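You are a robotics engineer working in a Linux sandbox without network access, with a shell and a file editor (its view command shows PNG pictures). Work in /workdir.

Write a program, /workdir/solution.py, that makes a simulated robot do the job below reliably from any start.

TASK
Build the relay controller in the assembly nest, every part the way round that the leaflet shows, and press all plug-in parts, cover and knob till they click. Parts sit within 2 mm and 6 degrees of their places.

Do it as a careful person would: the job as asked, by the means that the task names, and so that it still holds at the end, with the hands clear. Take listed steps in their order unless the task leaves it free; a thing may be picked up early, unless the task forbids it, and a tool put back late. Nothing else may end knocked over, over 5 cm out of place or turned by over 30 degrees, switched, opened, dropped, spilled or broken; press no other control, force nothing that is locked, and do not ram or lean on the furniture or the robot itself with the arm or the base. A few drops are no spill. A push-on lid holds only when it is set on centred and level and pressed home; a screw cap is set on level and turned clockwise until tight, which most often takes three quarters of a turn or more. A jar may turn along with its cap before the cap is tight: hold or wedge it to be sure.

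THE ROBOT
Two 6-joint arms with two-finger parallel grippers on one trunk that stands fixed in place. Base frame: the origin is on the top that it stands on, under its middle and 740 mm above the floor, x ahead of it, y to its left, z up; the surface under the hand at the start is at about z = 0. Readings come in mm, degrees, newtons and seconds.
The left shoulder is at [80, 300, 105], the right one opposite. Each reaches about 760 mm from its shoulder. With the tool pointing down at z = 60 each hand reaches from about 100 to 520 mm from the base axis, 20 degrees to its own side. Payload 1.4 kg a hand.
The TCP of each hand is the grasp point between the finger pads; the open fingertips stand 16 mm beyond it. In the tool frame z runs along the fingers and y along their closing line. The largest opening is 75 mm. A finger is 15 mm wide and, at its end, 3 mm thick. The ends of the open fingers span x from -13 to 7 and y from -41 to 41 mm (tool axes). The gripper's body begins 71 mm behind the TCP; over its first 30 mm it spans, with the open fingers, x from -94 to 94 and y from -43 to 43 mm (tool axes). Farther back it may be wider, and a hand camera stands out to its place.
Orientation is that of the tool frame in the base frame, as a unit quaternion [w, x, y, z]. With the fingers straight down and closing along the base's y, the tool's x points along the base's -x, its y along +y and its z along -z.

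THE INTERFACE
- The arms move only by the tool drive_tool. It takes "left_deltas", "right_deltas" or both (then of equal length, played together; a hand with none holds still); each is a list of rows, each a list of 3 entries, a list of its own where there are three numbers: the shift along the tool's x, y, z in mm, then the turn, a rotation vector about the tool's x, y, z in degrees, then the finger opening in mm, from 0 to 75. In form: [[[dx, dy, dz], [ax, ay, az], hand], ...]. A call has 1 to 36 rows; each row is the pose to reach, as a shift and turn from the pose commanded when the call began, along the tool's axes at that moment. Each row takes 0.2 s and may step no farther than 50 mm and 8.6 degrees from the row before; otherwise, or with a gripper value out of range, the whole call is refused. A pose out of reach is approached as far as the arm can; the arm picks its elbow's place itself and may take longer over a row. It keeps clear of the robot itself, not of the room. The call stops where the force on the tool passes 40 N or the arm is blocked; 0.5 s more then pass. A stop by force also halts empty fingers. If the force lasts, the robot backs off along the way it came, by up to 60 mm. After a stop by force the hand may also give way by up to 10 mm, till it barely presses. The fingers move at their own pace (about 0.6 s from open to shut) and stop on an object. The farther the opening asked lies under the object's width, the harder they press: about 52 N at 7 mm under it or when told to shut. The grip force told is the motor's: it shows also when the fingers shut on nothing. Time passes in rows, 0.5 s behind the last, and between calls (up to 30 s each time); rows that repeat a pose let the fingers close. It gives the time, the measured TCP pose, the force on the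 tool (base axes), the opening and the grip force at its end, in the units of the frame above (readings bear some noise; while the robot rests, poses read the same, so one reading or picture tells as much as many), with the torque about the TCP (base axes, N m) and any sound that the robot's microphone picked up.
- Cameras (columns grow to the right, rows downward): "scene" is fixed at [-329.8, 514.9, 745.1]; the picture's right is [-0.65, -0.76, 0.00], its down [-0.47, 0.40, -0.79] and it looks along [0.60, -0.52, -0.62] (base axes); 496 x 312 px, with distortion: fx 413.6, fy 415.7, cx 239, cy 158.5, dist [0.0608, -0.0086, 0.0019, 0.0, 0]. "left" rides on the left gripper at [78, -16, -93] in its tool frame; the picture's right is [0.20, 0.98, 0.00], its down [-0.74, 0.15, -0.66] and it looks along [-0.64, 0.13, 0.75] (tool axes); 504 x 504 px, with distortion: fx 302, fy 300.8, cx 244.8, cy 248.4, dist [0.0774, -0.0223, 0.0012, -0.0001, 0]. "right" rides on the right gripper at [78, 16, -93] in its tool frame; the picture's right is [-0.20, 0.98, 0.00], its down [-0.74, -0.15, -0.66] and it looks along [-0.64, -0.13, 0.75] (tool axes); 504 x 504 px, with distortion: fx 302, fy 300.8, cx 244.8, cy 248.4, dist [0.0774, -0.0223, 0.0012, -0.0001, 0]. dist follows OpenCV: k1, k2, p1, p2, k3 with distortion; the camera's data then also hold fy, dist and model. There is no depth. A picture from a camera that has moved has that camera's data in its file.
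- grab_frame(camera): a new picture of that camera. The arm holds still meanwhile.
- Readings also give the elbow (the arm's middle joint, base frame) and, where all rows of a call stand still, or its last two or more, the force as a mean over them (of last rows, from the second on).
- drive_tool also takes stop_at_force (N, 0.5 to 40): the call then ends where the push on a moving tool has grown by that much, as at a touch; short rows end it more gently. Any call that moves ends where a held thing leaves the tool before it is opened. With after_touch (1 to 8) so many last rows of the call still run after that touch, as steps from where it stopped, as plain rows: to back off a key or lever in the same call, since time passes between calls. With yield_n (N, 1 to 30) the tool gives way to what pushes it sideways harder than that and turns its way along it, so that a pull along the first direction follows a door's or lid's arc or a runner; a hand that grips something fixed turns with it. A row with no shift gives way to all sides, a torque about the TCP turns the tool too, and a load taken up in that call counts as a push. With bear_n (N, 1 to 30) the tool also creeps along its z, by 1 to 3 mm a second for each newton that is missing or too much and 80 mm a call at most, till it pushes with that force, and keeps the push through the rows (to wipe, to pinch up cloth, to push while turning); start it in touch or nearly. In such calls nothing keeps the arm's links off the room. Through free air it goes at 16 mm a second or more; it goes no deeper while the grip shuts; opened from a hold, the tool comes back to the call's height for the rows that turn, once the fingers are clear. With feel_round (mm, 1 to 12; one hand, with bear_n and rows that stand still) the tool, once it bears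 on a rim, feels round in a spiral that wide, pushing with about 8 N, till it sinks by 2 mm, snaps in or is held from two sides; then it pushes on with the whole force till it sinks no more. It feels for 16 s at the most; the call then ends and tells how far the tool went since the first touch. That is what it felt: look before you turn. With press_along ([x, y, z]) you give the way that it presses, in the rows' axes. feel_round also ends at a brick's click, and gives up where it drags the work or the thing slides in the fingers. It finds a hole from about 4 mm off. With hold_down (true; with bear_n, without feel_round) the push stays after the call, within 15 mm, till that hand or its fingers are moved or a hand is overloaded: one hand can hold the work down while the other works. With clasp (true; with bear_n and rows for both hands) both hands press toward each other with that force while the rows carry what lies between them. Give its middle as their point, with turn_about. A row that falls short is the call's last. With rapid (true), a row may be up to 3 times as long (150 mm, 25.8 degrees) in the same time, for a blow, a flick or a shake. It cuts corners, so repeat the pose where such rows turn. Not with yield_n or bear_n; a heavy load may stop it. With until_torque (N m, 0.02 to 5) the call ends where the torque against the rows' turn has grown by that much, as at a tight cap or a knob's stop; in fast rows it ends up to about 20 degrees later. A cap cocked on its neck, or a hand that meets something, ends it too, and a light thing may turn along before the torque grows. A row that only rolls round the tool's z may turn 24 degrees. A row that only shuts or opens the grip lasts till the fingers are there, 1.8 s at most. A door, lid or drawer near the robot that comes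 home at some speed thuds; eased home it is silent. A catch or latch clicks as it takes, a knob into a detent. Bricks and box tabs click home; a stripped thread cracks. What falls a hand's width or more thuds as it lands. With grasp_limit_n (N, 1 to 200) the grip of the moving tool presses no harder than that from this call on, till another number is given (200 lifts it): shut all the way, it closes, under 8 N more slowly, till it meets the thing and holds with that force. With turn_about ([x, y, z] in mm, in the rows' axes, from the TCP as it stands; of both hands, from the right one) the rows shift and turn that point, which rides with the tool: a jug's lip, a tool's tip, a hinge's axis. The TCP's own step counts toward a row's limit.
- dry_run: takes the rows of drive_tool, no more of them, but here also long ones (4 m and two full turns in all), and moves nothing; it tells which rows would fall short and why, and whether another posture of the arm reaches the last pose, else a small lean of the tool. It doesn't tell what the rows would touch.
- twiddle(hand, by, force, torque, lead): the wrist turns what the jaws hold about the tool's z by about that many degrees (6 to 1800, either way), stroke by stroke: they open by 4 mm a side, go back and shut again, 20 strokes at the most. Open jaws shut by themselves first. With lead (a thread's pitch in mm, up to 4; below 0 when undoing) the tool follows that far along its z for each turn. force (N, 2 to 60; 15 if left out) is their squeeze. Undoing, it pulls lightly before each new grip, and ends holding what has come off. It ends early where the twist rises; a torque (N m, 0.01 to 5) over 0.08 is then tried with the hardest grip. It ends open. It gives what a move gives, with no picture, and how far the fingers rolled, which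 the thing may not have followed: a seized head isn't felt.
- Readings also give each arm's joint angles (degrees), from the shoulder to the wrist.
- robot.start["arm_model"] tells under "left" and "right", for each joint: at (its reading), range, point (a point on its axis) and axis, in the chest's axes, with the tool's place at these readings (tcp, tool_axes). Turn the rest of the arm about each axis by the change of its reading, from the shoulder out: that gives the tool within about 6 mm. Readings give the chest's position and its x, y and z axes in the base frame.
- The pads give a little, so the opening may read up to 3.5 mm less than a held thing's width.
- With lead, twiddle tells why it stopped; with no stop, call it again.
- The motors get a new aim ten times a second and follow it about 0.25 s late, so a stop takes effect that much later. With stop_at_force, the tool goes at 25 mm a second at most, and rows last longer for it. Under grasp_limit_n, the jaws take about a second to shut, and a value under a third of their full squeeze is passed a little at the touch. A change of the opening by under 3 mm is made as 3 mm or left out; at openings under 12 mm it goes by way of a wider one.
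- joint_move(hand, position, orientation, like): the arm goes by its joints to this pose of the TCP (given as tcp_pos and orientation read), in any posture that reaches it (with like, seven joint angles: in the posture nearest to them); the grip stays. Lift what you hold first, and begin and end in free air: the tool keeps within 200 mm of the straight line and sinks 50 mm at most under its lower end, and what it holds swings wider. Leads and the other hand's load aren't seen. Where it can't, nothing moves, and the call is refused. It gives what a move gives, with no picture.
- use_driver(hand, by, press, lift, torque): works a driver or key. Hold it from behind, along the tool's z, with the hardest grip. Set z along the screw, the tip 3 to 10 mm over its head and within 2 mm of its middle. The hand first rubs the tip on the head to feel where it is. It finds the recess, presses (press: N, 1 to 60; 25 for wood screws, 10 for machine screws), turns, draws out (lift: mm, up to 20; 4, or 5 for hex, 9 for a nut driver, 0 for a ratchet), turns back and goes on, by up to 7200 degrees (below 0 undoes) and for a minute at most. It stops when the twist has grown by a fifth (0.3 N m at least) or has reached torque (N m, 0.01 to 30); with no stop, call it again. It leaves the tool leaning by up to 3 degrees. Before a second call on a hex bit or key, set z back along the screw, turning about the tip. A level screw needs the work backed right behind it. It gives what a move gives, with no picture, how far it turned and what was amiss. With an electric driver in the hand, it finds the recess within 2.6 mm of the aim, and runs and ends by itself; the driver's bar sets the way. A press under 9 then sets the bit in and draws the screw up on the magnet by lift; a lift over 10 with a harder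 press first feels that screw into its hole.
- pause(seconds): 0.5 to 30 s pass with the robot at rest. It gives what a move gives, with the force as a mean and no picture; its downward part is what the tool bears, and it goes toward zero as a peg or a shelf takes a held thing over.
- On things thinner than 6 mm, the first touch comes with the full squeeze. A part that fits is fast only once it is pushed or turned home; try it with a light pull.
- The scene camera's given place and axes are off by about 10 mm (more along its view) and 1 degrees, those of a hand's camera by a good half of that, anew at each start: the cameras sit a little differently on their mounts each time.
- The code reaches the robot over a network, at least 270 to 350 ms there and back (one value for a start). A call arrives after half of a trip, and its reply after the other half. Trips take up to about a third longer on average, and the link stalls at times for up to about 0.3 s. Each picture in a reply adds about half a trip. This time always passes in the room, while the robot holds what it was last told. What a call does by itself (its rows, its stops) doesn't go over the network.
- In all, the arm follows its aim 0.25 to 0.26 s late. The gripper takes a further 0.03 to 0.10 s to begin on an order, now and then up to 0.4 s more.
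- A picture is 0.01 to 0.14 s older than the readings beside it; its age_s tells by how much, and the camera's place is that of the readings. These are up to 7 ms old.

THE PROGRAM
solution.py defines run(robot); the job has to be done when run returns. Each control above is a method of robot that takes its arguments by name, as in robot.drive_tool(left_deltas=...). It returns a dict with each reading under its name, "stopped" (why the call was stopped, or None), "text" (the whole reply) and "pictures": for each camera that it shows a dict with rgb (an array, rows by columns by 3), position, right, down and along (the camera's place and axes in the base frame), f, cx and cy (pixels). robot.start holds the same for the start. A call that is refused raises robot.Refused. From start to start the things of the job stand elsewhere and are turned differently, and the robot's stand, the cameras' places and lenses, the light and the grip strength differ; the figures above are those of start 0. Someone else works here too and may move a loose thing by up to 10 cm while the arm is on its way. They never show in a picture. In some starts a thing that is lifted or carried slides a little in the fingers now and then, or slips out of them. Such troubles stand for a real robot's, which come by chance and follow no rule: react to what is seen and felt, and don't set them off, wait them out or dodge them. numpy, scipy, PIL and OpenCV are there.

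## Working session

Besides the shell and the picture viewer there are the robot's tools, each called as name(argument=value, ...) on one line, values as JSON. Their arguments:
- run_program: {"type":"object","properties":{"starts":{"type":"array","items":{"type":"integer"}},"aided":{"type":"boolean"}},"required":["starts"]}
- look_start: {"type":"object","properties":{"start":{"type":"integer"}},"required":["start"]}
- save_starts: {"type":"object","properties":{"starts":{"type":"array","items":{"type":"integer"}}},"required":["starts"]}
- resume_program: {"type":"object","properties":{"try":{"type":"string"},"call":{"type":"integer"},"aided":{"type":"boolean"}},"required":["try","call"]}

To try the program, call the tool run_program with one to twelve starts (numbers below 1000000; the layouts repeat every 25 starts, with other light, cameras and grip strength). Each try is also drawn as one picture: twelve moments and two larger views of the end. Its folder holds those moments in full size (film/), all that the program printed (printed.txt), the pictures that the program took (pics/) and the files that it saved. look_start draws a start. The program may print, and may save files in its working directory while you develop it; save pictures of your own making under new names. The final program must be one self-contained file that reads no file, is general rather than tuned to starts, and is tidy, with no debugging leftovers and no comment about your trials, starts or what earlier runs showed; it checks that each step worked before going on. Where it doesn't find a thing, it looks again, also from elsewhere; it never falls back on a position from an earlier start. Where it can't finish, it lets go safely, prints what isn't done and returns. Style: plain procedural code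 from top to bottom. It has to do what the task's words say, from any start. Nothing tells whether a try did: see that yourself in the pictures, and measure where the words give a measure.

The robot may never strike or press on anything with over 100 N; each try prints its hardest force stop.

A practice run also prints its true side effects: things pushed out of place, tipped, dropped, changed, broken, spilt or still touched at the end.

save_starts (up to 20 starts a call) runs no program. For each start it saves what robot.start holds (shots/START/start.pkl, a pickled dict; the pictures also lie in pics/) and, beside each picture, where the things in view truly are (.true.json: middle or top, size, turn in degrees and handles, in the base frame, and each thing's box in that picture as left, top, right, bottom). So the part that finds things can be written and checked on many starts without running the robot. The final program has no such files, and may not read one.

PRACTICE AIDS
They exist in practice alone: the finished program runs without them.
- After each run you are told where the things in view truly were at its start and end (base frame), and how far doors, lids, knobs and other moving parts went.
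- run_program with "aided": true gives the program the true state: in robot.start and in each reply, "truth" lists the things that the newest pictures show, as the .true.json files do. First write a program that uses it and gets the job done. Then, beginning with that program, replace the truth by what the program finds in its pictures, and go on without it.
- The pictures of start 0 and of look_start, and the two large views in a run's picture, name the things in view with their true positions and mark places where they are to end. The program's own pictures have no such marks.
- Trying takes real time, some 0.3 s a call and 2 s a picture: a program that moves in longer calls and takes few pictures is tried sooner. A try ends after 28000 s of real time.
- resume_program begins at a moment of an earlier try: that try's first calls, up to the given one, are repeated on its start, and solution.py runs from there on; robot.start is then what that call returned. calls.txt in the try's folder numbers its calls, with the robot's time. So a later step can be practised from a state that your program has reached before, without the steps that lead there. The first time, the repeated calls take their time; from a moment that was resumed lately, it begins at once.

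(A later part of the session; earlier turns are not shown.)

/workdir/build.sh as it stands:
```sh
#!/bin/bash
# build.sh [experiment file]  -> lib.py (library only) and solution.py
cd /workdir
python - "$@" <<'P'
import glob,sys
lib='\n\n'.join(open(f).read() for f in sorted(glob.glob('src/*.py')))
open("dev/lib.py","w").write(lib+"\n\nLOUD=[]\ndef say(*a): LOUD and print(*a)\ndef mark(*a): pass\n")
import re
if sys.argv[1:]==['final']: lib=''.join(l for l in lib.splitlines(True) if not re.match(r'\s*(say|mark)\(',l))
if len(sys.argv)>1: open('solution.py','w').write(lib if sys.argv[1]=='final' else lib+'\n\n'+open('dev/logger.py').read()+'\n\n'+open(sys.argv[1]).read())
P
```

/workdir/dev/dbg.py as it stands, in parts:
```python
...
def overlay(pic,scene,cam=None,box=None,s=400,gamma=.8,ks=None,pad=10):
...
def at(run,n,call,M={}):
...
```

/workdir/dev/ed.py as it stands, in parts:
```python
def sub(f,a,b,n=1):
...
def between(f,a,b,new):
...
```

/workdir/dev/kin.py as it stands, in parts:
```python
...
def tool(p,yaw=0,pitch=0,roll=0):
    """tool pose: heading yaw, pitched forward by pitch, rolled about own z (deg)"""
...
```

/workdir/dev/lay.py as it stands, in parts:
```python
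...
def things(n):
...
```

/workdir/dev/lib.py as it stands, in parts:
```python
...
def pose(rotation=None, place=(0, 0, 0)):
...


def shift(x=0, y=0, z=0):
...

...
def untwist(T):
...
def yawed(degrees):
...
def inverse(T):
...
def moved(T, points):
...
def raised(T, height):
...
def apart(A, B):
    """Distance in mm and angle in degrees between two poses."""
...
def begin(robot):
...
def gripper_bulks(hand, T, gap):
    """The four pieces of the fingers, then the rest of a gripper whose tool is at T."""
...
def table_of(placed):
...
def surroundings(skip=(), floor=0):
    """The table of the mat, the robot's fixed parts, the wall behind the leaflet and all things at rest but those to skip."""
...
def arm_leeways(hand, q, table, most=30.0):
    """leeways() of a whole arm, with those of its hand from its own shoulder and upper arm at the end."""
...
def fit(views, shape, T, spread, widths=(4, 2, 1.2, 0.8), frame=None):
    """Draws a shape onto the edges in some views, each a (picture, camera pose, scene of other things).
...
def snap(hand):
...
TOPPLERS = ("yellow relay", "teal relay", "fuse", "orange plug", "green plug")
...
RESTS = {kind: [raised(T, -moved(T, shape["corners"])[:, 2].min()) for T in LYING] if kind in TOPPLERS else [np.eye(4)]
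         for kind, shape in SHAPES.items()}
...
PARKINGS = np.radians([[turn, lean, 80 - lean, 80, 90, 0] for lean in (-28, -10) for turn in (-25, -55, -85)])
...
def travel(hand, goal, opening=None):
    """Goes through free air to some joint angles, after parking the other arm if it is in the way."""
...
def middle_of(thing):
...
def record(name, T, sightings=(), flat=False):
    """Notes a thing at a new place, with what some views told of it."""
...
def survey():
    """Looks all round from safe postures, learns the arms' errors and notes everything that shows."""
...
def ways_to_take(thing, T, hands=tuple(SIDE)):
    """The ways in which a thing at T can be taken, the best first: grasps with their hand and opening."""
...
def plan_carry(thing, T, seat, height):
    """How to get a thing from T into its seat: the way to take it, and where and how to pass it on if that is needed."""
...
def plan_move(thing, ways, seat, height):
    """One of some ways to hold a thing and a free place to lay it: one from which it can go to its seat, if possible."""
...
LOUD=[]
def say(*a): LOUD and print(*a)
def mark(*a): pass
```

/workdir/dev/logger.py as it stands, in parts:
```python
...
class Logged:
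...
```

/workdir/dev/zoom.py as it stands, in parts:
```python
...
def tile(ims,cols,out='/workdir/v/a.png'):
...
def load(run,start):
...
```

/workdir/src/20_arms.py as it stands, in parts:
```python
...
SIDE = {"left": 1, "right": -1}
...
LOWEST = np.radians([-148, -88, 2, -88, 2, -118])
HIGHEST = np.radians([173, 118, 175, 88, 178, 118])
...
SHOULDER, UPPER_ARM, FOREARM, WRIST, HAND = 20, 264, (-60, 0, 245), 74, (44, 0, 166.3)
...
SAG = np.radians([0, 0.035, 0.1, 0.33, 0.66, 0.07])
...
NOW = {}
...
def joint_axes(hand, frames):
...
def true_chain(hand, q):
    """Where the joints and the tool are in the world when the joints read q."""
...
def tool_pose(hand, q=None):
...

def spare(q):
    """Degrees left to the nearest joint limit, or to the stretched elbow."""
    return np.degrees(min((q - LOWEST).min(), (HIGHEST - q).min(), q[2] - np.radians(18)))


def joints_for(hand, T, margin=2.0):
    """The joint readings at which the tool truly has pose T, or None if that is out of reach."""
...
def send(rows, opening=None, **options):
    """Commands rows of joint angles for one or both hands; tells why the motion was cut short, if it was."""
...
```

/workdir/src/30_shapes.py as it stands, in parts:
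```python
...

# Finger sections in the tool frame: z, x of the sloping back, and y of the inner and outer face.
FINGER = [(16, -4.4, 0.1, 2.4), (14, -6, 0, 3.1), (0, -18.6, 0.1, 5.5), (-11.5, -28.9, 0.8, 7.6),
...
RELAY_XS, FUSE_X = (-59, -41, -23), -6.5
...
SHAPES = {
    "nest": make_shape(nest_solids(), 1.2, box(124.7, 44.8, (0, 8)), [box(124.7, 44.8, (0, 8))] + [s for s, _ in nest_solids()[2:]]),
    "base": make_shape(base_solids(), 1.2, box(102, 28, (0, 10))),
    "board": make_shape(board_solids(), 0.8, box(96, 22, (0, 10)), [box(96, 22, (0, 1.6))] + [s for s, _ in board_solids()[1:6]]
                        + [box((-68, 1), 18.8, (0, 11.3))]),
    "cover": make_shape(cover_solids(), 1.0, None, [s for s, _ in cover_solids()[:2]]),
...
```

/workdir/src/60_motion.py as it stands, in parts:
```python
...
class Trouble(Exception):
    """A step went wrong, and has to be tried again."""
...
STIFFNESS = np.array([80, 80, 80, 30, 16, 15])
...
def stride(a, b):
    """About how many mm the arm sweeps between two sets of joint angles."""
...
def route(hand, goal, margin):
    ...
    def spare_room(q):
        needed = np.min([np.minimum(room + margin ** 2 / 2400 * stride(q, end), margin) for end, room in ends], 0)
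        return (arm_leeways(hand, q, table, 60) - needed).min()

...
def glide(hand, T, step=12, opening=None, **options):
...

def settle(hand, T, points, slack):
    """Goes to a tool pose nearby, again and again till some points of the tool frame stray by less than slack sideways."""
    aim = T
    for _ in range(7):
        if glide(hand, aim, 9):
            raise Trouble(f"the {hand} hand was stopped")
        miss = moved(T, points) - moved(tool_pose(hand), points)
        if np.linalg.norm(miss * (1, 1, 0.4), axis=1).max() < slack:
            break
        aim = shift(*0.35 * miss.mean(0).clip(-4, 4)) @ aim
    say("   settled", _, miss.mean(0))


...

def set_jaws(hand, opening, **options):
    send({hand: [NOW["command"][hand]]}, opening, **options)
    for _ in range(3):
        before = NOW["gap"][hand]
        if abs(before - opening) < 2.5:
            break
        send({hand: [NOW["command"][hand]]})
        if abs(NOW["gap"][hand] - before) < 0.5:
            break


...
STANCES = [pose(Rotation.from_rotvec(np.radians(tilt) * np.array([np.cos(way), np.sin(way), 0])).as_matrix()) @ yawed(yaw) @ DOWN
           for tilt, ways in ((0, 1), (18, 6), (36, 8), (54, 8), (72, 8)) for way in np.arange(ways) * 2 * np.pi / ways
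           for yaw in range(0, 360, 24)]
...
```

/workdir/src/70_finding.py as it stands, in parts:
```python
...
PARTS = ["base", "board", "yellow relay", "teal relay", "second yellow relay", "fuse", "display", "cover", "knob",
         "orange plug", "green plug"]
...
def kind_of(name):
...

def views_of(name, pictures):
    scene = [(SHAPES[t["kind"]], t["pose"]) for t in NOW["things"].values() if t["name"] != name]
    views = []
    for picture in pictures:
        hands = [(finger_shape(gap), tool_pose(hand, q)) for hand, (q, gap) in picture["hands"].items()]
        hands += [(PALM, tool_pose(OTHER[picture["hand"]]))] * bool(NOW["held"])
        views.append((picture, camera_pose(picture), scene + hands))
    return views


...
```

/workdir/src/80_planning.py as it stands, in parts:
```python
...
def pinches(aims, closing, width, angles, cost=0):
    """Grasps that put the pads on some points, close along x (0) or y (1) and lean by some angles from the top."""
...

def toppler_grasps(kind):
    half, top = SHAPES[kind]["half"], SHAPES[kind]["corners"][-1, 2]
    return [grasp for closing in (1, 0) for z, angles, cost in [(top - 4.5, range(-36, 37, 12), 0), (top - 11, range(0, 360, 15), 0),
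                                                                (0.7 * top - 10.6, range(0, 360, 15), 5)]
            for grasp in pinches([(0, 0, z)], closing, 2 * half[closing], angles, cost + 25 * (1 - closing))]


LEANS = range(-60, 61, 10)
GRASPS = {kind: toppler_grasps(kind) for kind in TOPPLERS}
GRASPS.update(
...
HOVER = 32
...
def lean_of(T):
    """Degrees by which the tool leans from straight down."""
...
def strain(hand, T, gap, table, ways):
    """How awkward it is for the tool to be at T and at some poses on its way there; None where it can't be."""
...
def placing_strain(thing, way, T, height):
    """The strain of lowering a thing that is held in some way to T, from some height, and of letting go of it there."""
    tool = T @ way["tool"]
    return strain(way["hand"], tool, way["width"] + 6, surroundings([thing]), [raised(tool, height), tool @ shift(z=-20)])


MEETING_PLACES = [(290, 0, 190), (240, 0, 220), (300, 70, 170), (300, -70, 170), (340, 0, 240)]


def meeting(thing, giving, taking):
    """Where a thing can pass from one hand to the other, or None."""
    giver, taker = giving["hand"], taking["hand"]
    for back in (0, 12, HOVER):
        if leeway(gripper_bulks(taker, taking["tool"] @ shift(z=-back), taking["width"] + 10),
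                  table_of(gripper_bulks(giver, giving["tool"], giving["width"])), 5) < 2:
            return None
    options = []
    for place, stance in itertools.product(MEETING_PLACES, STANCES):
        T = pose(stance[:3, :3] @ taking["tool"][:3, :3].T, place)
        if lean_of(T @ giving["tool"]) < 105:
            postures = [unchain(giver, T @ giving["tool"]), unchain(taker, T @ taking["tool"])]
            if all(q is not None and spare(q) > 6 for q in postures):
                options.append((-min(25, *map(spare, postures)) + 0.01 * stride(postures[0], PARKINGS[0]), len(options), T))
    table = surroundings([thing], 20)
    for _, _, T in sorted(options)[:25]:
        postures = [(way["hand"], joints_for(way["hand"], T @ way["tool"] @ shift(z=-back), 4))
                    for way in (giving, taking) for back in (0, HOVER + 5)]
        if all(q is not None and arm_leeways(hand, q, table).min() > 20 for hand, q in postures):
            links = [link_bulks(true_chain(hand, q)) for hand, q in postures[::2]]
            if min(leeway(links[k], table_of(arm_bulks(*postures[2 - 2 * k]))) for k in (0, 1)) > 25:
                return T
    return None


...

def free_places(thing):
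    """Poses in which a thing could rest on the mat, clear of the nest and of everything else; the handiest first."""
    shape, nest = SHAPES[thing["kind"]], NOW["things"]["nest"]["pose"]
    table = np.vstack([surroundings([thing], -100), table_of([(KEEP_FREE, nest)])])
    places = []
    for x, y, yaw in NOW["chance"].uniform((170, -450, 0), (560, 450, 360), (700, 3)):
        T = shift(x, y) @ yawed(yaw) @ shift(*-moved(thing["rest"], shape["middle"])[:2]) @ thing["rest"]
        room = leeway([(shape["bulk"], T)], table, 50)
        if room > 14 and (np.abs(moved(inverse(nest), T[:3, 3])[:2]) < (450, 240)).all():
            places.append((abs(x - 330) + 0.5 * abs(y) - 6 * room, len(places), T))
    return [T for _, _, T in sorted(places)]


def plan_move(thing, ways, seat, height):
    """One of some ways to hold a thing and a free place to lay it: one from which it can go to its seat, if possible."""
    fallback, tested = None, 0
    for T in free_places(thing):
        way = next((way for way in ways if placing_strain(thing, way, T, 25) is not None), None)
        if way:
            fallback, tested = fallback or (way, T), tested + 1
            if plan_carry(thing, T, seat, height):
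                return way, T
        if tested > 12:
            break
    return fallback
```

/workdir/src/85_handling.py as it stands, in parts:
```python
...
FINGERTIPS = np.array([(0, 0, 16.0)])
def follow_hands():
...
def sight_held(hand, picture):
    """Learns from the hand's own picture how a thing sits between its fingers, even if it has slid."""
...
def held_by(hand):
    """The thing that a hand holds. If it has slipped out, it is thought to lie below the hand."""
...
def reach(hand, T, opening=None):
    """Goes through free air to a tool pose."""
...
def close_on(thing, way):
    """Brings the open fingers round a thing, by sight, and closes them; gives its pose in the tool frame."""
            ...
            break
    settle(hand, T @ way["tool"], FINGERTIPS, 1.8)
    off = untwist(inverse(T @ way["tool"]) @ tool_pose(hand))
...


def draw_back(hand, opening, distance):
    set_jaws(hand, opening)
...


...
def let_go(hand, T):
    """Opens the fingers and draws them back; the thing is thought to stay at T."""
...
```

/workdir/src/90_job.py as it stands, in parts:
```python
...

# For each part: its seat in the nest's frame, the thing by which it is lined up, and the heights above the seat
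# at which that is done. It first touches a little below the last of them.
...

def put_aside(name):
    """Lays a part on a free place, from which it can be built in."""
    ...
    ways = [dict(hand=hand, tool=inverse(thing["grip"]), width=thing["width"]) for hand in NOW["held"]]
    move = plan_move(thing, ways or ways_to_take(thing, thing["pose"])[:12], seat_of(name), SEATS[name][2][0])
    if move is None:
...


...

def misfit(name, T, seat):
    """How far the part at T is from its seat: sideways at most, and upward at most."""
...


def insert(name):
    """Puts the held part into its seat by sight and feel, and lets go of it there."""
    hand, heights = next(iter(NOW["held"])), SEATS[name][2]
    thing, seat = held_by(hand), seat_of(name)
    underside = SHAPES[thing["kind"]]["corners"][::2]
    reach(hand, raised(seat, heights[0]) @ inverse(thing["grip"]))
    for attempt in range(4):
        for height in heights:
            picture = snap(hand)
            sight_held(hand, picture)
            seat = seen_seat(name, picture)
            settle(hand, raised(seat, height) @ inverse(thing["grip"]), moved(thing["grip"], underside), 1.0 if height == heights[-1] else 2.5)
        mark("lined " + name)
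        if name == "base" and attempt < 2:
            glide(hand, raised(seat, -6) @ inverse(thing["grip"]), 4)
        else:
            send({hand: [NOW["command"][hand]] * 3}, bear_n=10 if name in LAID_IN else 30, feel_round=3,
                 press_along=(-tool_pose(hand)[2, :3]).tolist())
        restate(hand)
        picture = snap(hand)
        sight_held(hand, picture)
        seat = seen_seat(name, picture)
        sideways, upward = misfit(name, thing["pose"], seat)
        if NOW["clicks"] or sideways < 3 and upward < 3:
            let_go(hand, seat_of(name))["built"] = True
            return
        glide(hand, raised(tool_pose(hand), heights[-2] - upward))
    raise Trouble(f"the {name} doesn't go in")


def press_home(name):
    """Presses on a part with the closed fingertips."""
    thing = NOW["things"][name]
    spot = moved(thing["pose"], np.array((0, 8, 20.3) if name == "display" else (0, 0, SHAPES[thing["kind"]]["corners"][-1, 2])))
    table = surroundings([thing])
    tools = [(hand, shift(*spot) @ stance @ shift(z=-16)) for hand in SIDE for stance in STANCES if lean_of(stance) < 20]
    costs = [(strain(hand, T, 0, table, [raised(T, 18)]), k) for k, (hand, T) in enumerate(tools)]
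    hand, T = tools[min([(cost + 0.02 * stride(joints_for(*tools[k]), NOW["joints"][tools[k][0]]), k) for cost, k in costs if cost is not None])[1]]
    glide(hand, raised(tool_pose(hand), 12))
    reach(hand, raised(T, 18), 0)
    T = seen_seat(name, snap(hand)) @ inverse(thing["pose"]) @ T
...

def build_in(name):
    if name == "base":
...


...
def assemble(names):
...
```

```bash
cd /workdir/dev; cp -r ../src ../src_ctx5; cat > /tmp/e.py <<'P'
from ed import *
sub('20_arms.py','''def spare(q):
    """Degrees left to the nearest joint limit, or to the stretched elbow."""
    return np.degrees(min((q - LOWEST).min(), (HIGHEST - q).min(), q[2] - np.radians(18)))
''','''def wrist_radius(q):
    """How far the wrist is ahead of the shoulder's upright axis; the robot can't follow a path across that axis."""
    upper, fore, last = np.cumsum(q[1:4])
    return SHOULDER + UPPER_ARM * np.sin(upper) + FOREARM[0] * np.cos(fore) + FOREARM[2] * np.sin(fore) + WRIST * np.sin(last)


def spare(q):
    """Degrees left to the nearest joint limit, to the stretched elbow or to the shoulder's axis."""
    return np.degrees(min((q - LOWEST).min(), (HIGHEST - q).min(), q[2] - np.radians(18), (wrist_radius(q) - 55) / 200))
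''')
sub('60_motion.py','''        return (arm_leeways(hand, q, table, 60) - needed).min()''','''        return min((arm_leeways(hand, q, table, 60) - needed).min(), wrist_radius(q) - 45)''')
between('60_motion.py','def settle(','def set_jaws(','''def settle(hand, T, points, slack, axis=(0, 0, 1)):
    """Goes to a tool pose nearby, again and again till some points of the tool frame stray from an axis by less than slack."""
    aim = T
    for _ in range(7):
        if glide(hand, aim, 9):
            raise Trouble(f"the {hand} hand was stopped")
        miss = moved(T, points) - moved(tool_pose(hand), points)
        if np.linalg.norm(miss - 0.6 * np.outer(miss @ axis, axis), axis=1).max() < slack:
            break
        aim = shift(*0.35 * miss.mean(0).clip(-4, 4)) @ aim
    say("   settled", _, miss.mean(0))


def push(hand, point, force):
    """Presses straight down at a point of the tool frame, and lets off again."""
    frames = true_chain(hand, NOW["joints"][hand])
    torques = np.cross(joint_axes(hand, frames), moved(frames[-1], point) - frames[:6, :3, 3]) @ (0, 0, -force / 1000)
    bend = torques * (1 / STIFFNESS + SAG)
    shares = [*np.arange(1, 10) / 9, 1, 1, 0.7, 0.4, 0.15, 0]
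    send({hand: [NOW["command"][hand] + share * bend for share in shares]})


''')
between('80_planning.py','def toppler_grasps','LEANS =','''def toppler_grasps(kind):
    """Grasps of the top, with which the part can be built in, then of the middle and of the foot."""
    half, top = SHAPES[kind]["half"], SHAPES[kind]["corners"][-1, 2]
    return [grasp for closing in (1, 0) for z, angles, cost in [(top - 3.5, range(-36, 37, 12), 0), (top - 11, range(0, 360, 15), 0),
                                                                (0.4 * top - 3.8, range(0, 360, 15), 3)]
            for grasp in pinches([(0, 0, z)], closing, 2 * half[closing], angles, cost + 25 * (1 - closing))]


''')
sub('80_planning.py','''table_of(gripper_bulks(giver, giving["tool"], giving["width"])), 5) < 2:''','''table_of(gripper_bulks(giver, giving["tool"], giving["width"])), 6) < 4:''')
sub('80_planning.py','''def free_places(thing):
    """Poses in which a thing could rest on the mat, clear of the nest and of everything else; the handiest first."""''','''def free_places(thing, rest):
    """Poses in which a thing could rest on the mat, clear of the nest and of everything else; the handiest first."""''')
sub('80_planning.py','''shift(*-moved(thing["rest"], shape["middle"])[:2]) @ thing["rest"]''','''shift(*-moved(rest, shape["middle"])[:2]) @ rest''')
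sub('80_planning.py','''    for T in free_places(thing):''','''    for T in free_places(thing, min(RESTS[thing["kind"]], key=lambda rest: lean_of(rest @ ways[0]["tool"]) - 30 * (rest[2, 0] != 0))):''')
between('85_handling.py','''    settle(hand, T @ way["tool"], FINGERTIPS, 1.8)''','def draw_back','''    tool = T @ way["tool"]
    settle(hand, tool @ shift(z=-19), FINGERTIPS, 1.8, tool[:3, 2])
    for short in (0, 3.5):
        glide(hand, tool @ shift(z=-short), 7)
        if 2 < apart(tool @ shift(z=-short), tool_pose(hand))[0] < 6:
            glide(hand, tool @ shift(z=-short))
        off = untwist(inverse(tool) @ tool_pose(hand))
        if off[2] < -6:
            break
        set_jaws(hand, 0, grasp_limit_n=45)
        say("   closed", np.round(off * [1, 1, 1, 57, 57, 57], 1), NOW["gap"][hand], way["width"])
        if -4 < NOW["gap"][hand] - way["width"] < 1:
            return shift(-off[0], 0, -off[2]) @ inverse(way["tool"])
        if "grip" not in thing:
            break
        set_jaws(hand, way["opening"])
    draw_back(hand, way["opening"], HOVER)
    raise Trouble(f"the fingers missed the {thing['name']}")


''')
sub('30_shapes.py','''# Finger sections in''','''def joined(members):
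    """One shape, for fitting only, of several (shape, pose)."""
    dots = [np.hstack([moved(T, shape["dots"][:, :3]), shape["dots"][:, 3:6] @ T[:3, :3].T, shape["dots"][:, 6:]]) for shape, T in members]
    return dict(planes=np.vstack([shape["planes"] @ inverse(T) for shape, T in members]), dots=np.vstack(dots),
                paint=np.concatenate([shape["paint"] for shape, _ in members]), middle=np.zeros(3))


# Finger sections in''')
sub('70_finding.py','''def views_of(name, pictures):
    scene = [(SHAPES[t["kind"]], t["pose"]) for t in NOW["things"].values() if t["name"] != name]''','''def views_of(names, pictures):
    """Views in which all but the named thing or things make up the scene."""
    scene = [(SHAPES[t["kind"]], t["pose"]) for t in NOW["things"].values() if t["name"] not in np.atleast_1d(names)]''')
between('90_job.py','# For each part','def put_aside','''# For each part: its seat in the nest's frame; the heights above the seat at which it is lined up, the last one a little
# above where it would be stopped if it missed; and the height below which it must have found its way in.
SEATS = {"base": (shift(z=8), (18, 10.5), 5),
         "board": (shift(z=14), (19, 10.5), 5),
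         "yellow relay": (shift(RELAY_XS[0], 0, 16), (16, 9), 5),
         "teal relay": (shift(RELAY_XS[1], 0, 16), (16, 9), 5),
         "second yellow relay": (shift(RELAY_XS[2], 0, 16), (16, 9), 5),
         "fuse": (shift(FUSE_X, 0, 16.3), (16, 9), 4.8),
         "display": (shift(48, 0, 28), (18, 11), 6.5),
         "cover": (shift(z=16), (58, 22, 14), 5),
         "knob": (shift(48, -12, 56), (17, 10), 5.5),
         "orange plug": (shift(88, 0, 23.8), (18, 11), 6.7),
         "green plug": (shift(-88, 0, 23.8) @ yawed(180), (18, 11), 6.7)}
LAID_IN = ("base", "board")
SEARCH = [(0, 0), (0, 0), (1.2, 0), (-1.2, 0), (0, 0.9), (0, -0.9), (1.8, 0.6), (-1.8, -0.6), (0.8, -1.4), (-0.8, 1.4)]


def seat_of(name):
    return NOW["things"]["nest"]["pose"] @ SEATS[name][0]


def seen_seat(name, picture):
    """A part's seat as one picture shows it: first by the nest with all that is built in, then by what takes the part."""
    follow_hands()
    nest = NOW["things"]["nest"]["pose"]
    built = [part for part in PARTS if NOW["things"].get(part, {}).get("built")]
    stages = [(["nest"] + built, (2.5, 2.5, 1.5, 0.5, 0.5, 0.7), (7, 4, 2.5, 1.4, 0.8)),
              (built[1:] or built, (0.7, 0.7, 0.3, 0.1, 0.1, 0.3), (2, 1.3, 0.8))]
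    T = nest
    for names, spread, widths in stages[:1 + bool(built)]:
        shape = joined([(SHAPES[kind_of(each)], inverse(nest) @ NOW["things"][each]["pose"]) for each in names])
        views = [(picture, camera, [(s, T @ inverse(nest) @ P if s is SHAPES["nest"] or s is SHAPES["base"] else P) for s, P in others])
                 for _, camera, others in views_of(names, [picture])]
        T, quality, _ = fit(views, shape, T, spread, widths, pose(None, (T @ SEATS[name][0])[:3, 3]))
        say("   anchor q %.2f" % quality, (inverse(seat_of(name)) @ T @ SEATS[name][0])[:3, 3])
        if quality < 0.3:
            raise Trouble(f"the {names[0]} isn't where it was")
    return T @ SEATS[name][0]


''')
sub('90_job.py','SEATS[name][2][0]','SEATS[name][1][0]',0)
between('90_job.py','def insert(','def build_in','''def insert(name):
    """Sets the held part down on its seat, here and there till it sinks in; then presses it home and lets go of it."""
    hand, (_, heights, entered) = next(iter(NOW["held"])), SEATS[name]
    thing = held_by(hand)
    underside = SHAPES[thing["kind"]]["corners"][::2]

    def look():
        picture = snap(hand)
        sight_held(hand, picture)
        return seen_seat(name, picture)

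    reach(hand, raised(seat_of(name), heights[0]) @ inverse(thing["grip"]))
    for attempt, offset in enumerate(SEARCH):
        for height in heights[-1 if attempt else 0:]:
            aim = look() @ shift(*offset)
            settle(hand, raised(aim, height) @ inverse(thing["grip"]), moved(thing["grip"], underside), 0.9 if height == heights[-1] else 2.5)
        mark("lined " + name)
        glide(hand, raised(aim, -1.5) @ inverse(thing["grip"]), 3)
        sideways, upward = misfit(name, look())
        if upward < entered or attempt % 3 == 2:
            push(hand, moved(thing["grip"], np.zeros(3)), 8 if name in LAID_IN else 33)
            sideways, upward = misfit(name, look())
        if NOW["clicks"] or sideways < 3 and upward < 3:
            let_go(hand, seat_of(name))["built"] = True
            return
        glide(hand, raised(tool_pose(hand), heights[-1] + 1 - upward), 4)
    glide(hand, raised(tool_pose(hand), heights[0] - heights[-1]))
    raise Trouble(f"the {name} doesn't go in")


def press_home(name):
    """Presses on a part with the closed fingertips."""
    thing = NOW["things"][name]
    spot = moved(thing["pose"], np.array((0, 8, 20.3) if name == "display" else (0, 0, SHAPES[thing["kind"]]["corners"][-1, 2])))
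    table, options = surroundings([thing]), []
    for hand, stance in itertools.product(SIDE, STANCES):
        T = shift(*spot) @ stance @ shift(z=-16)
        cost = strain(hand, raised(T, 2), 0, table, [raised(T, 18)]) if lean_of(T) < 40 else None
        if cost is not None:
            options.append((cost + 0.02 * stride(joints_for(hand, raised(T, 2)), NOW["joints"][hand]), len(options), hand, T))
    if not options:
        raise Trouble(f"the {name} can't be pressed")
    _, _, hand, T = min(options)
    glide(hand, raised(tool_pose(hand), 12))
    reach(hand, raised(T, 18), 0)
    T = seen_seat(name, snap(hand)) @ inverse(thing["pose"]) @ T
    settle(hand, raised(T, 6), FINGERTIPS, 1.5)
    glide(hand, raised(T, -2), 4)
    push(hand, FINGERTIPS[0], 34)
    glide(hand, raised(T, 18))


''')
between('90_job.py','def misfit(','def insert(','''def misfit(name, seat):
    """How far a part is from its seat: sideways at most, and upward at most."""
    T, corners = NOW["things"][name]["pose"], SHAPES[kind_of(name)]["corners"][::2] * (name != "knob")
    off = moved(T, corners) - moved(seat, corners)
    say("   misfit", np.round(untwist(inverse(seat) @ T) * [1, 1, 1, 57, 57, 57], 1))
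    return np.linalg.norm(off[:, :2], axis=1).max(), off[:, 2].max()


''')
P
python - < /tmp/e.py; cd ..; ./build.sh exp/full.py; cd dev; cat > /tmp/a.py <<'P'
from dbg import *
lib.LOUD.append(1)
ims=[]
for run,n,call,name in [(17,11,104,'yellow relay'),(17,11,109,'yellow relay'),(17,11,217,'teal relay'),(17,1,238,'second yellow relay'),(17,1,148,'teal relay'),(17,11,71,'board')]:
    P=at(run,n,call); t=time.time(); print(run,n,call)
    S=seen_seat(name,P[-1]); print(time.time()-t)
    T=S@inverse(SEATS[name][0]); nest=NOW['things']['nest']['pose']
    sc=[(SHAPES[t['kind']],T@inverse(nest)@t['pose']) for t in NOW['things'].values() if t['built'] or t['name']=='nest']
    ims.append(overlay(P[-1],sc+[(SHAPES[t['kind']],t['pose']) for t in NOW['held'].values()],box=(90,0,420,330),s=600))
tile(ims,3)
P
python - < /tmp/a.py
```

```text
      heard snap
      heard thud
17 11 104
   anchor q 0.73 [-0.83  3.23 -0.18]
   anchor q 0.62 [-0.92  3.33 -0.09]
0.12337207794189453
17 11 109
   anchor q 0.62 [ 0.07  1.85 -0.07]
   anchor q 0.57 [0.43 1.46 0.75]
0.11364245414733887
17 11 217
   anchor q 0.58 [-0.79 -0.38 -0.15]
   anchor q 0.37 [-0.82 -0.44 -0.19]
0.08259749412536621
      heard snap
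      heard snap
17 1 238
   anchor q 0.57 [-1.21  1.38  0.93]
   anchor q 0.44 [-1.09  1.57  1.03]
0.07638430595397949
17 1 148
   anchor q 0.67 [-1.09  1.47 -0.55]
   anchor q 0.63 [-1.59  1.69 -0.53]
0.11781811714172363
      heard snap
      heard thud
17 11 71
   anchor q 0.76 [-0.92  3.52 -0.01]
   anchor q 0.60 [-0.82  3.56  0.46]
0.05759859085083008
```

View /workdir/v/a.png

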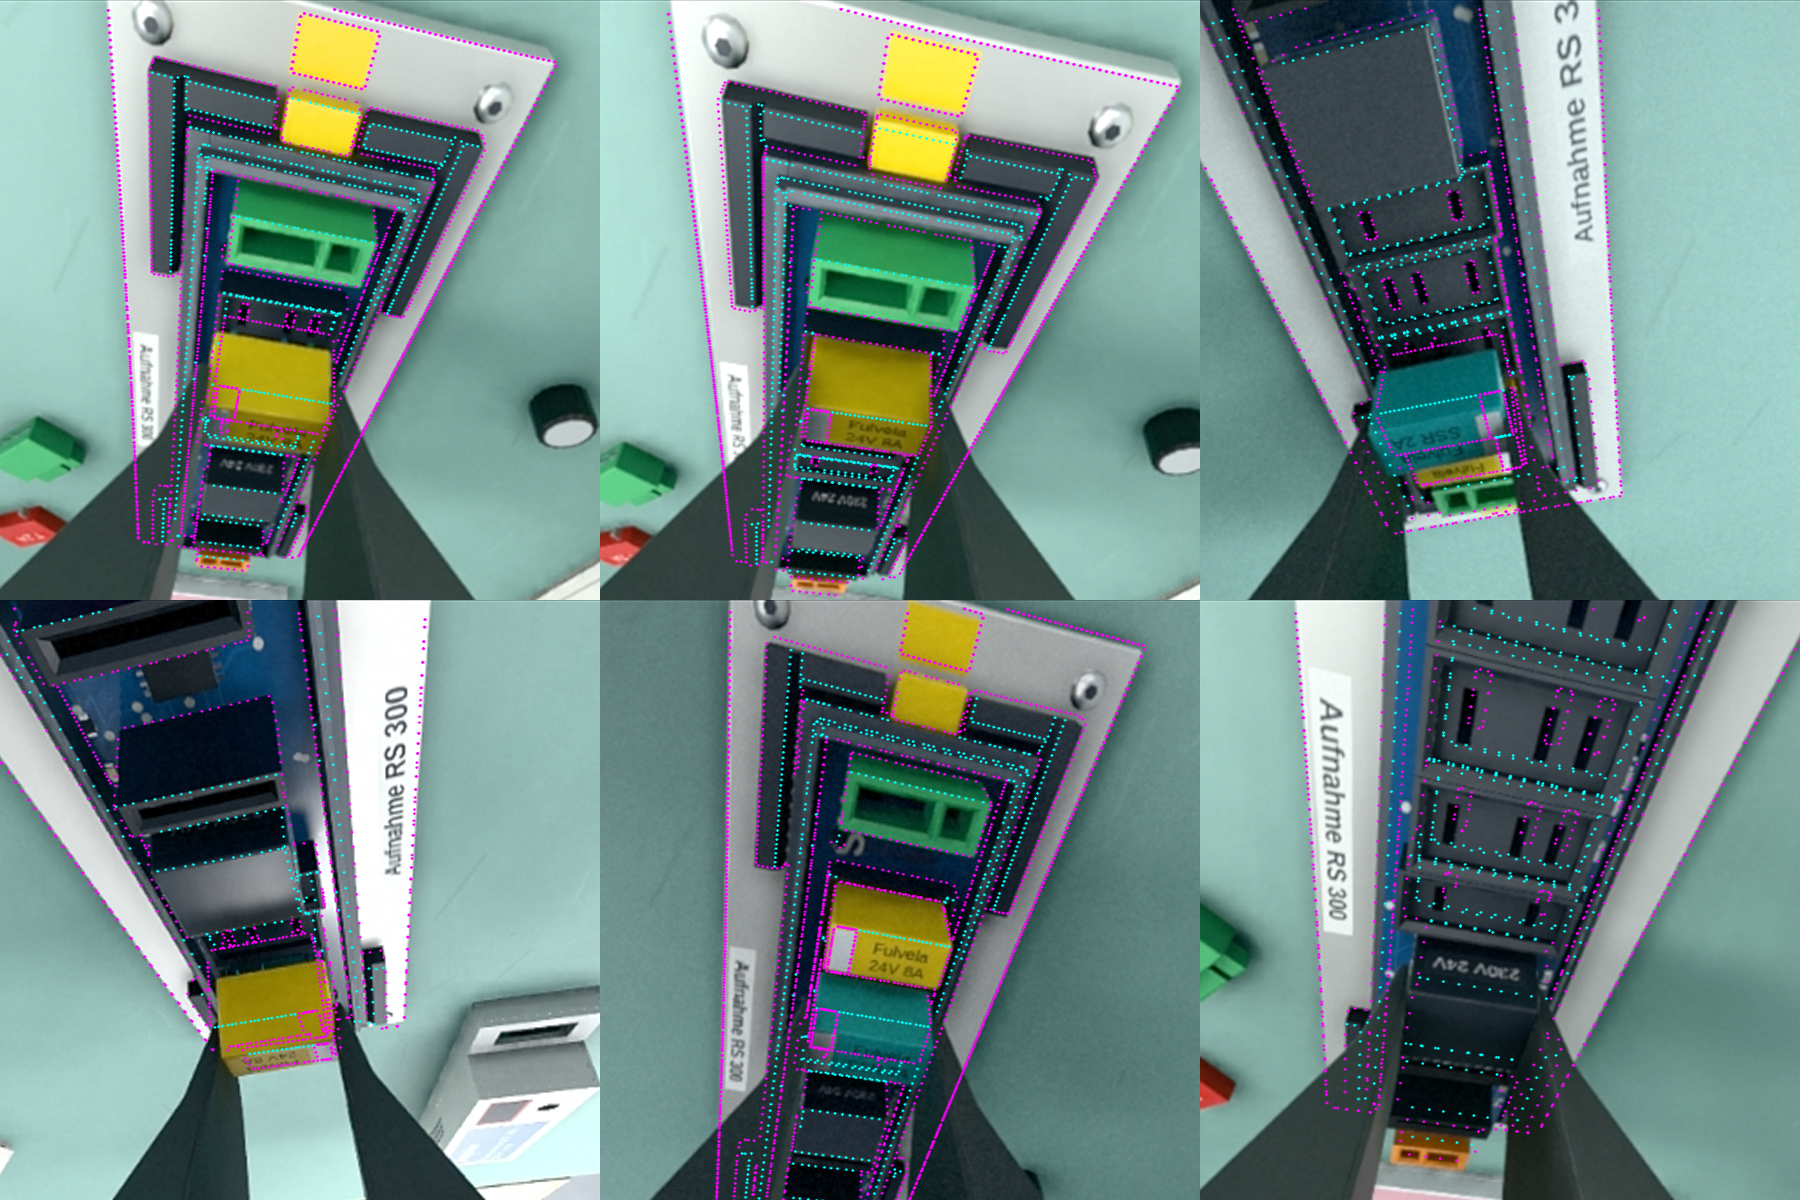

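```bash
cd /workdir/dev; cat > t_plan.py <<'P'
from dbg import *
from lay import things
import pickle
KIND={'yellow':'yellow relay','teal':'teal relay','green':'green plug','orange':'orange plug'}
def setup(n,seed=0):
    class R: start=pickle.load(open(f'/workdir/shots/{n}/start.pkl','rb'))
    begin(R); ch=np.random.default_rng(seed)
    for h in SIDE: NOW['joints'][h]=NOW['command'][h]=PARKINGS[0]; NOW['gap'][h]=0
    for k,t in things(n):
        kind=KIND.get(k,k); name=kind if kind not in NOW['things'] else 'second '+kind
        x,y,z=t['centre']; yaw=t['yaw']
        if kind in TOPPLERS:
            rest=RESTS[kind][ch.integers(2)]; T=shift(x,y,t['foot_top_z'][0])@yawed(yaw)@shift(*-moved(rest,SHAPES[kind]['corners'].mean(0))[:2])@rest
        else: T=shift(x,y,t['foot_top_z'][0])@yawed(yaw)@shift(4.35*(kind=='base'))
        record(name,T)
    tray=NOW['things']['tray']['pose']
    if 'leaflet' in NOW['things']:
        l=NOW['things']['leaflet']['pose']
        if l[:3,0]@tray[:3,0]<0: tray=tray@yawed(180)
    elif tray[0,1]<0: tray=tray@yawed(180)
    record('nest',tray@shift(-270))
    if 'leaflet' not in NOW['things']: record('leaflet',tray@shift(-250,300))
if __name__=='__main__':
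  for n in map(int,sys.argv[1:]):
    setup(n); nest=NOW['things']['nest']['pose']; out=[]
    for name in PARTS:
        t0=time.time()
        if name in NOW['things']:
            th=NOW['things'][name]; plan=plan_carry(th,th['pose'],seat_of(name),SEATS[name][1][0])
            if plan is None:
                ways=ways_to_take(th,th['pose'])
                mv=plan_move(th,ways[:12],seat_of(name),SEATS[name][1][0]) if ways else None
                ok=mv and plan_carry(th,mv[1],seat_of(name),SEATS[name][1][0])
                out.append('%s(%d,%d):%s %.0fs'%(name,*middle_of(th)[:2],'NOGRASP' if not ways else 'move' if ok else 'MOVE?' if mv else 'NOMOVE',time.time()-t0))
        else: out.append(name+'?')
        record(name,seat_of(name))['built']=True
    print(n,'nest(%d,%d) %d'%(*nest[:2,3],np.degrees(np.arctan2(nest[1,0],nest[0,0]))),'; '.join(out),flush=True)
P
cat > ../exp/full.py <<'P'
def run(robot):
    robot=Logged(robot)
    try:
        begin(robot); survey(); mark('survey')
        for name in PARTS:
            if assemble([name]):
                say('LEFT',name)
                if name in LAID_IN: break
        for hand in SIDE: travel(hand,PARKINGS[0])
    except Exception: say(_tb.format_exc())
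P
cd ..; sed -i 's/for attempt in range(4):\n            try/X/' src/90_job.py; ./build.sh exp/full.py; cd dev; timeout 100 python t_plan.py 1 11; (nohup python t_plan.py $(seq 0 24) > /tmp/plan.txt 2>&1 &)
```

```text
1 nest(300,130) -90 orange plug(491,-123):move 1s; green plug?
11 nest(300,-70) -90 second yellow relay?; orange plug(98,-115):move 0s; green plug(220,-122):move 0s
```

run_program(starts=[1,11,15,20,22,6])

```text
start 1: the program ran to its end; ended at 1123 s after 653 calls; force stops 2, the hardest at 40 N; side effects: none; picture: runs/018_start1/film.png
truly, at the start (base frame, mm): dark grey housing base middle [185.0, 88.0, 7.0], turned 103.0 degrees; blue main board middle [415.0, 311.0, 13.0], turned -67.0 degrees; yellow plug-in relay middle [436.0, 4.0, 7.0], turned 46.0 degrees; teal plug-in relay middle [407.0, -114.0, 7.0], turned 126.0 degrees; yellow plug-in relay middle [173.0, -144.0, 7.0], turned 173.0 degrees; red fuse carrier middle [317.0, -268.0, 5.0], turned -72.0 degrees; orange terminal plug middle [491.0, -123.0, 7.0], turned 33.0 degrees; small display board middle [469.0, -204.0, 18.0], turned -98.0 degrees; pale grey housing cover middle [207.0, 366.0, 20.0], turned -95.0 degrees; black knob middle [400.0, 55.0, 8.0], turned -98.0 degrees; foam kit tray middle [300.0, -140.0, 7.0], turned -90.0 degrees; controller leaflet middle [618.0, 150.0, 133.0], turned -89.0 degrees; finished goods bin middle [635.0, -370.0, 30.0], turned -90.0 degrees
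truly, at the end (base frame, mm): dark grey housing base middle [305.0, 134.0, 15.0], turned -90.0 degrees; blue main board middle [304.0, 130.0, 27.0], turned -90.0 degrees; yellow plug-in relay middle [305.0, 153.0, 31.0], turned -90.0 degrees; teal plug-in relay middle [305.0, 171.0, 31.0], turned -90.0 degrees; yellow plug-in relay middle [305.0, 188.0, 31.0], turned -90.0 degrees; red fuse carrier middle [305.0, 136.0, 30.0], turned 89.0 degrees; green terminal plug middle [425.0, -2.0, 7.0], turned -76.0 degrees; orange terminal plug middle [304.0, 42.0, 38.0], turned -89.0 degrees; small display board middle [304.0, 82.0, 47.0], turned -89.0 degrees; pale grey housing cover middle [362.0, 361.0, 20.0], turned 166.0 degrees; black knob middle [292.0, 81.0, 64.0], turned -15.0 degrees; foam kit tray middle [300.0, -140.0, 7.0], turned -90.0 degrees

start 11: the program ran to its end; ended at 1301 s after 763 calls; force stops 0; side effects: none; picture: runs/018_start11/film.png
truly, at the start (base frame, mm): dark grey housing base middle [166.0, 37.0, 7.0], turned -114.0 degrees; blue main board middle [288.0, 227.0, 13.0], turned -85.0 degrees; teal plug-in relay middle [432.0, -484.0, 7.0], turned -96.0 degrees; yellow plug-in relay middle [398.0, -368.0, 7.0], turned -12.0 degrees; red fuse carrier middle [201.0, -197.0, 5.0], turned 126.0 degrees; green terminal plug middle [220.0, -122.0, 7.0], turned -43.0 degrees; orange terminal plug middle [98.0, -115.0, 7.0], turned -68.0 degrees; small display board middle [423.0, -269.0, 18.0], turned -145.0 degrees; pale grey housing cover middle [456.0, 218.0, 20.0], turned -92.0 degrees; black knob middle [417.0, -45.0, 8.0], turned -46.0 degrees; foam kit tray middle [300.0, -340.0, 7.0], turned -90.0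 degrees; controller leaflet middle [609.0, -29.0, 133.0], turned -91.0 degrees; finished goods bin middle [635.0, -570.0, 30.0], turned -90.0 degrees
truly, at the end (base frame, mm): dark grey housing base middle [305.0, -66.0, 15.0], turned -90.0 degrees; blue main board middle [395.0, 59.0, 17.0], turned -26.0 degrees; yellow plug-in relay middle [330.0, 144.0, 15.0], turned 62.0 degrees; teal plug-in relay middle [369.0, 73.0, 22.0], turned -169.0 degrees; yellow plug-in relay middle [341.0, 87.0, 22.0], turned -24.0 degrees; red fuse carrier middle [423.0, -155.0, 14.0], turned 88.0 degrees; green terminal plug middle [230.0, -39.0, 7.0], turned -43.0 degrees; orange terminal plug middle [98.0, -115.0, 7.0], turned -68.0 degrees; small display board middle [300.0, -117.0, 29.0], turned -94.0 degrees; pale grey housing cover middle [456.0, 218.0, 20.0], turned -92.0 degrees; black knob middle [417.0, -45.0, 8.0], turned -46.0 degrees; foam kit tray middle [300.0, -340.0, 7.0], turned -90.0 degrees; controller leaflet middle [609.0, -29.0, 133.0], turned -91.0 degrees

start 15: the program ran to its end; ended at 263 s after 184 calls; force stops 0; side effects: none; picture: runs/018_start15/film.png
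truly, at the start (base frame, mm): dark grey housing base middle [268.0, 382.0, 7.0], turned -134.0 degrees; blue main board middle [128.0, 129.0, 13.0], turned 57.0 degrees; yellow plug-in relay middle [544.0, -253.0, 7.0], turned -7.0 degrees; teal plug-in relay middle [425.0, 23.0, 7.0], turned 14.0 degrees; yellow plug-in relay middle [446.0, -192.0, 7.0], turned -16.0 degrees; red fuse carrier middle [416.0, -60.0, 5.0], turned -43.0 degrees; green terminal plug middle [145.0, -239.0, 7.0], turned -100.0 degrees; orange terminal plug middle [159.0, -22.0, 7.0], turned 28.0 degrees; small display board middle [278.0, -406.0, 18.0], turned -27.0 degrees; pale grey housing cover middle [456.0, 355.0, 20.0], turned -105.0 degrees; black knob middle [414.0, -289.0, 8.0], turned 127.0 degrees; foam kit tray middle [300.0, -240.0, 7.0], turned -90.0 degrees; finished goods bin middle [635.0, -470.0, 30.0], turned -90.0 degrees; controller leaflet middle [591.0, 18.0, 133.0], turned -92.0 degrees
truly, at the end (base frame, mm): dark grey housing base middle [305.0, 34.0, 15.0], turned -90.0 degrees; blue main board middle [305.0, 30.0, 27.0], turned -90.0 degrees; yellow plug-in relay middle [544.0, -253.0, 7.0], turned -7.0 degrees; teal plug-in relay middle [425.0, 23.0, 7.0], turned 14.0 degrees; red fuse carrier middle [416.0, -60.0, 5.0], turned -43.0 degrees; green terminal plug middle [145.0, -239.0, 7.0], turned -100.0 degrees; orange terminal plug middle [159.0, -22.0, 7.0], turned 28.0 degrees; small display board middle [278.0, -406.0, 18.0], turned -27.0 degrees; pale grey housing cover middle [456.0, 355.0, 20.0], turned -105.0 degrees; black knob middle [414.0, -289.0, 8.0], turned 127.0 degrees; finished goods bin middle [635.0, -470.0, 30.0], turned -90.0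 degrees; foam kit tray middle [300.0, -240.0, 7.0], turned -90.0 degrees; controller leaflet middle [591.0, 18.0, 133.0], turned -92.0 degrees

start 20: the program ran to its end; ended at 180 s after 106 calls; force stops 0; side effects: none; picture: runs/018_start20/film.png
truly, at the start (base frame, mm): dark grey housing base middle [178.0, 241.0, 7.0], turned -79.0 degrees; blue main board middle [338.0, 288.0, 13.0], turned -90.0 degrees; yellow plug-in relay middle [572.0, -299.0, 7.0], turned -69.0 degrees; yellow plug-in relay middle [94.0, -82.0, 7.0], turned 5.0 degrees; red fuse carrier middle [92.0, -146.0, 5.0], turned 103.0 degrees; green terminal plug middle [437.0, -168.0, 7.0], turned 133.0 degrees; orange terminal plug middle [150.0, -243.0, 7.0], turned 85.0 degrees; small display board middle [152.0, 17.0, 18.0], turned 69.0 degrees; pale grey housing cover middle [455.0, 220.0, 20.0], turned 89.0 degrees; black knob middle [343.0, -111.0, 8.0], turned 95.0 degrees; foam kit tray middle [300.0, -240.0, 7.0], turned -90.0 degrees; finished goods bin middle [635.0, -470.0, 30.0], turned -90.0 degrees; controller leaflet middle [608.0, 17.0, 133.0], turned -89.0 degrees
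truly, at the end (base frame, mm): dark grey housing base middle [305.0, 35.0, 15.0], turned -90.0 degrees; blue main board middle [305.0, 31.0, 27.0], turned -90.0 degrees; yellow plug-in relay middle [572.0, -299.0, 7.0], turned -69.0 degrees; teal plug-in relay middle [456.0, 63.0, 7.0], turned 58.0 degrees; yellow plug-in relay middle [94.0, -82.0, 7.0], turned 5.0 degrees; red fuse carrier middle [92.0, -146.0, 5.0], turned 103.0 degrees; orange terminal plug middle [150.0, -243.0, 7.0], turned 85.0 degrees; small display board middle [152.0, 17.0, 18.0], turned 69.0 degrees; pale grey housing cover middle [455.0, 220.0, 20.0], turned 89.0 degrees; black knob middle [417.0, -6.0, 8.0], turned 102.0 degrees; finished goods bin middle [635.0, -470.0, 30.0], turned -90.0 degrees; foam kit tray middle [300.0, -240.0, 7.0], turned -90.0 degrees; controller leaflet middle [608.0, 17.0, 133.0], turned -89.0 degrees

start 22: the program ran to its end; ended at 3955 s after 2820 calls; force stops 14, the hardest at 46 N; side effects: none; picture: runs/018_start22/film.png
truly, at the start (base frame, mm): dark grey housing base middle [149.0, 143.0, 7.0], turned 170.0 degrees; blue main board middle [350.0, 210.0, 13.0], turned -90.0 degrees; yellow plug-in relay middle [512.0, -471.0, 7.0], turned -48.0 degrees; teal plug-in relay middle [458.0, -30.0, 7.0], turned 63.0 degrees; yellow plug-in relay middle [418.0, -112.0, 7.0], turned 76.0 degrees; red fuse carrier middle [378.0, -51.0, 5.0], turned -38.0 degrees; green terminal plug middle [399.0, 6.0, 7.0], turned -2.0 degrees; orange terminal plug middle [388.0, -496.0, 7.0], turned 7.0 degrees; small display board middle [417.0, -394.0, 18.0], turned -166.0 degrees; pale grey housing cover middle [495.0, 267.0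, 20.0], turned -131.0 degrees; black knob middle [216.0, -142.0, 8.0], turned 37.0 degrees; foam kit tray middle [300.0, -340.0, 7.0], turned -90.0 degrees; controller leaflet middle [602.0, -113.0, 133.0], turned -88.0 degrees; finished goods bin middle [635.0, -570.0, 30.0], turned -90.0 degrees
truly, at the end (base frame, mm): dark grey housing base middle [305.0, -66.0, 15.0], turned -90.0 degrees; blue main board middle [305.0, -71.0, 27.0], turned -90.0 degrees; yellow plug-in relay middle [322.0, 166.0, 15.0], turned -107.0 degrees; red fuse carrier middle [378.0, -51.0, 5.0], turned -38.0 degrees; green terminal plug middle [305.0, 17.0, 38.0], turned -90.0 degrees; pale grey housing cover middle [344.0, 267.0, 20.0], turned -14.0 degrees; black knob middle [427.0, -125.0, 8.0], turned 131.0 degrees; foam kit tray middle [300.0, -340.0, 7.0], turned -90.0 degrees

start 6: the program ran to its end; ended at 1037 s after 609 calls; force stops 0; side effects: rc orange is still touched; picture: runs/018_start6/film.png
truly, at the start (base frame, mm): dark grey housing base middle [169.0, 72.0, 7.0], turned 62.0 degrees; blue main board middle [399.0, 302.0, 13.0], turned -175.0 degrees; yellow plug-in relay middle [541.0, -394.0, 7.0], turned 125.0 degrees; teal plug-in relay middle [479.0, -275.0, 7.0], turned -79.0 degrees; yellow plug-in relay middle [441.0, -105.0, 7.0], turned 23.0 degrees; red fuse carrier middle [396.0, -291.0, 5.0], turned 93.0 degrees; green terminal plug middle [117.0, -143.0, 7.0], turned 73.0 degrees; orange terminal plug middle [284.0, -529.0, 7.0], turned 99.0 degrees; small display board middle [412.0, -449.0, 18.0], turned 40.0 degrees; pale grey housing cover middle [386.0, 130.0, 20.0], turned 6.0 degrees; black knob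 middle [364.0, -197.0, 8.0], turned 63.0 degrees; foam kit tray middle [300.0, -340.0, 7.0], turned -90.0 degrees; controller leaflet middle [622.0, -68.0, 133.0], turned -90.0 degrees; finished goods bin middle [635.0, -570.0, 30.0], turned -90.0 degrees
truly, at the end (base frame, mm): dark grey housing base middle [305.0, -66.0, 15.0], turned -90.0 degrees; blue main board middle [304.0, -71.0, 27.0], turned -90.0 degrees; yellow plug-in relay middle [304.0, -47.0, 31.0], turned -90.0 degrees; teal plug-in relay middle [304.0, -29.0, 31.0], turned -90.0 degrees; yellow plug-in relay middle [304.0, -12.0, 31.0], turned -90.0 degrees; red fuse carrier middle [304.0, -64.0, 30.0], turned 90.0 degrees; green terminal plug middle [117.0, -143.0, 7.0], turned 73.0 degrees; orange terminal plug middle [305.0, -164.0, 93.0], turned 94.0 degrees; small display board middle [304.0, -119.0, 47.0], turned -91.0 degrees; pale grey housing cover middle [365.0, 222.0, 20.0], turned 64.0 degrees; black knob middle [292.0, -118.0, 64.0], turned 162.0 degrees; foam kit tray middle [300.0, -340.0, 7.0], turned -90.0 degrees; controller leaflet middle [622.0, -68.0, 133.0], turned -90.0 degrees
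```

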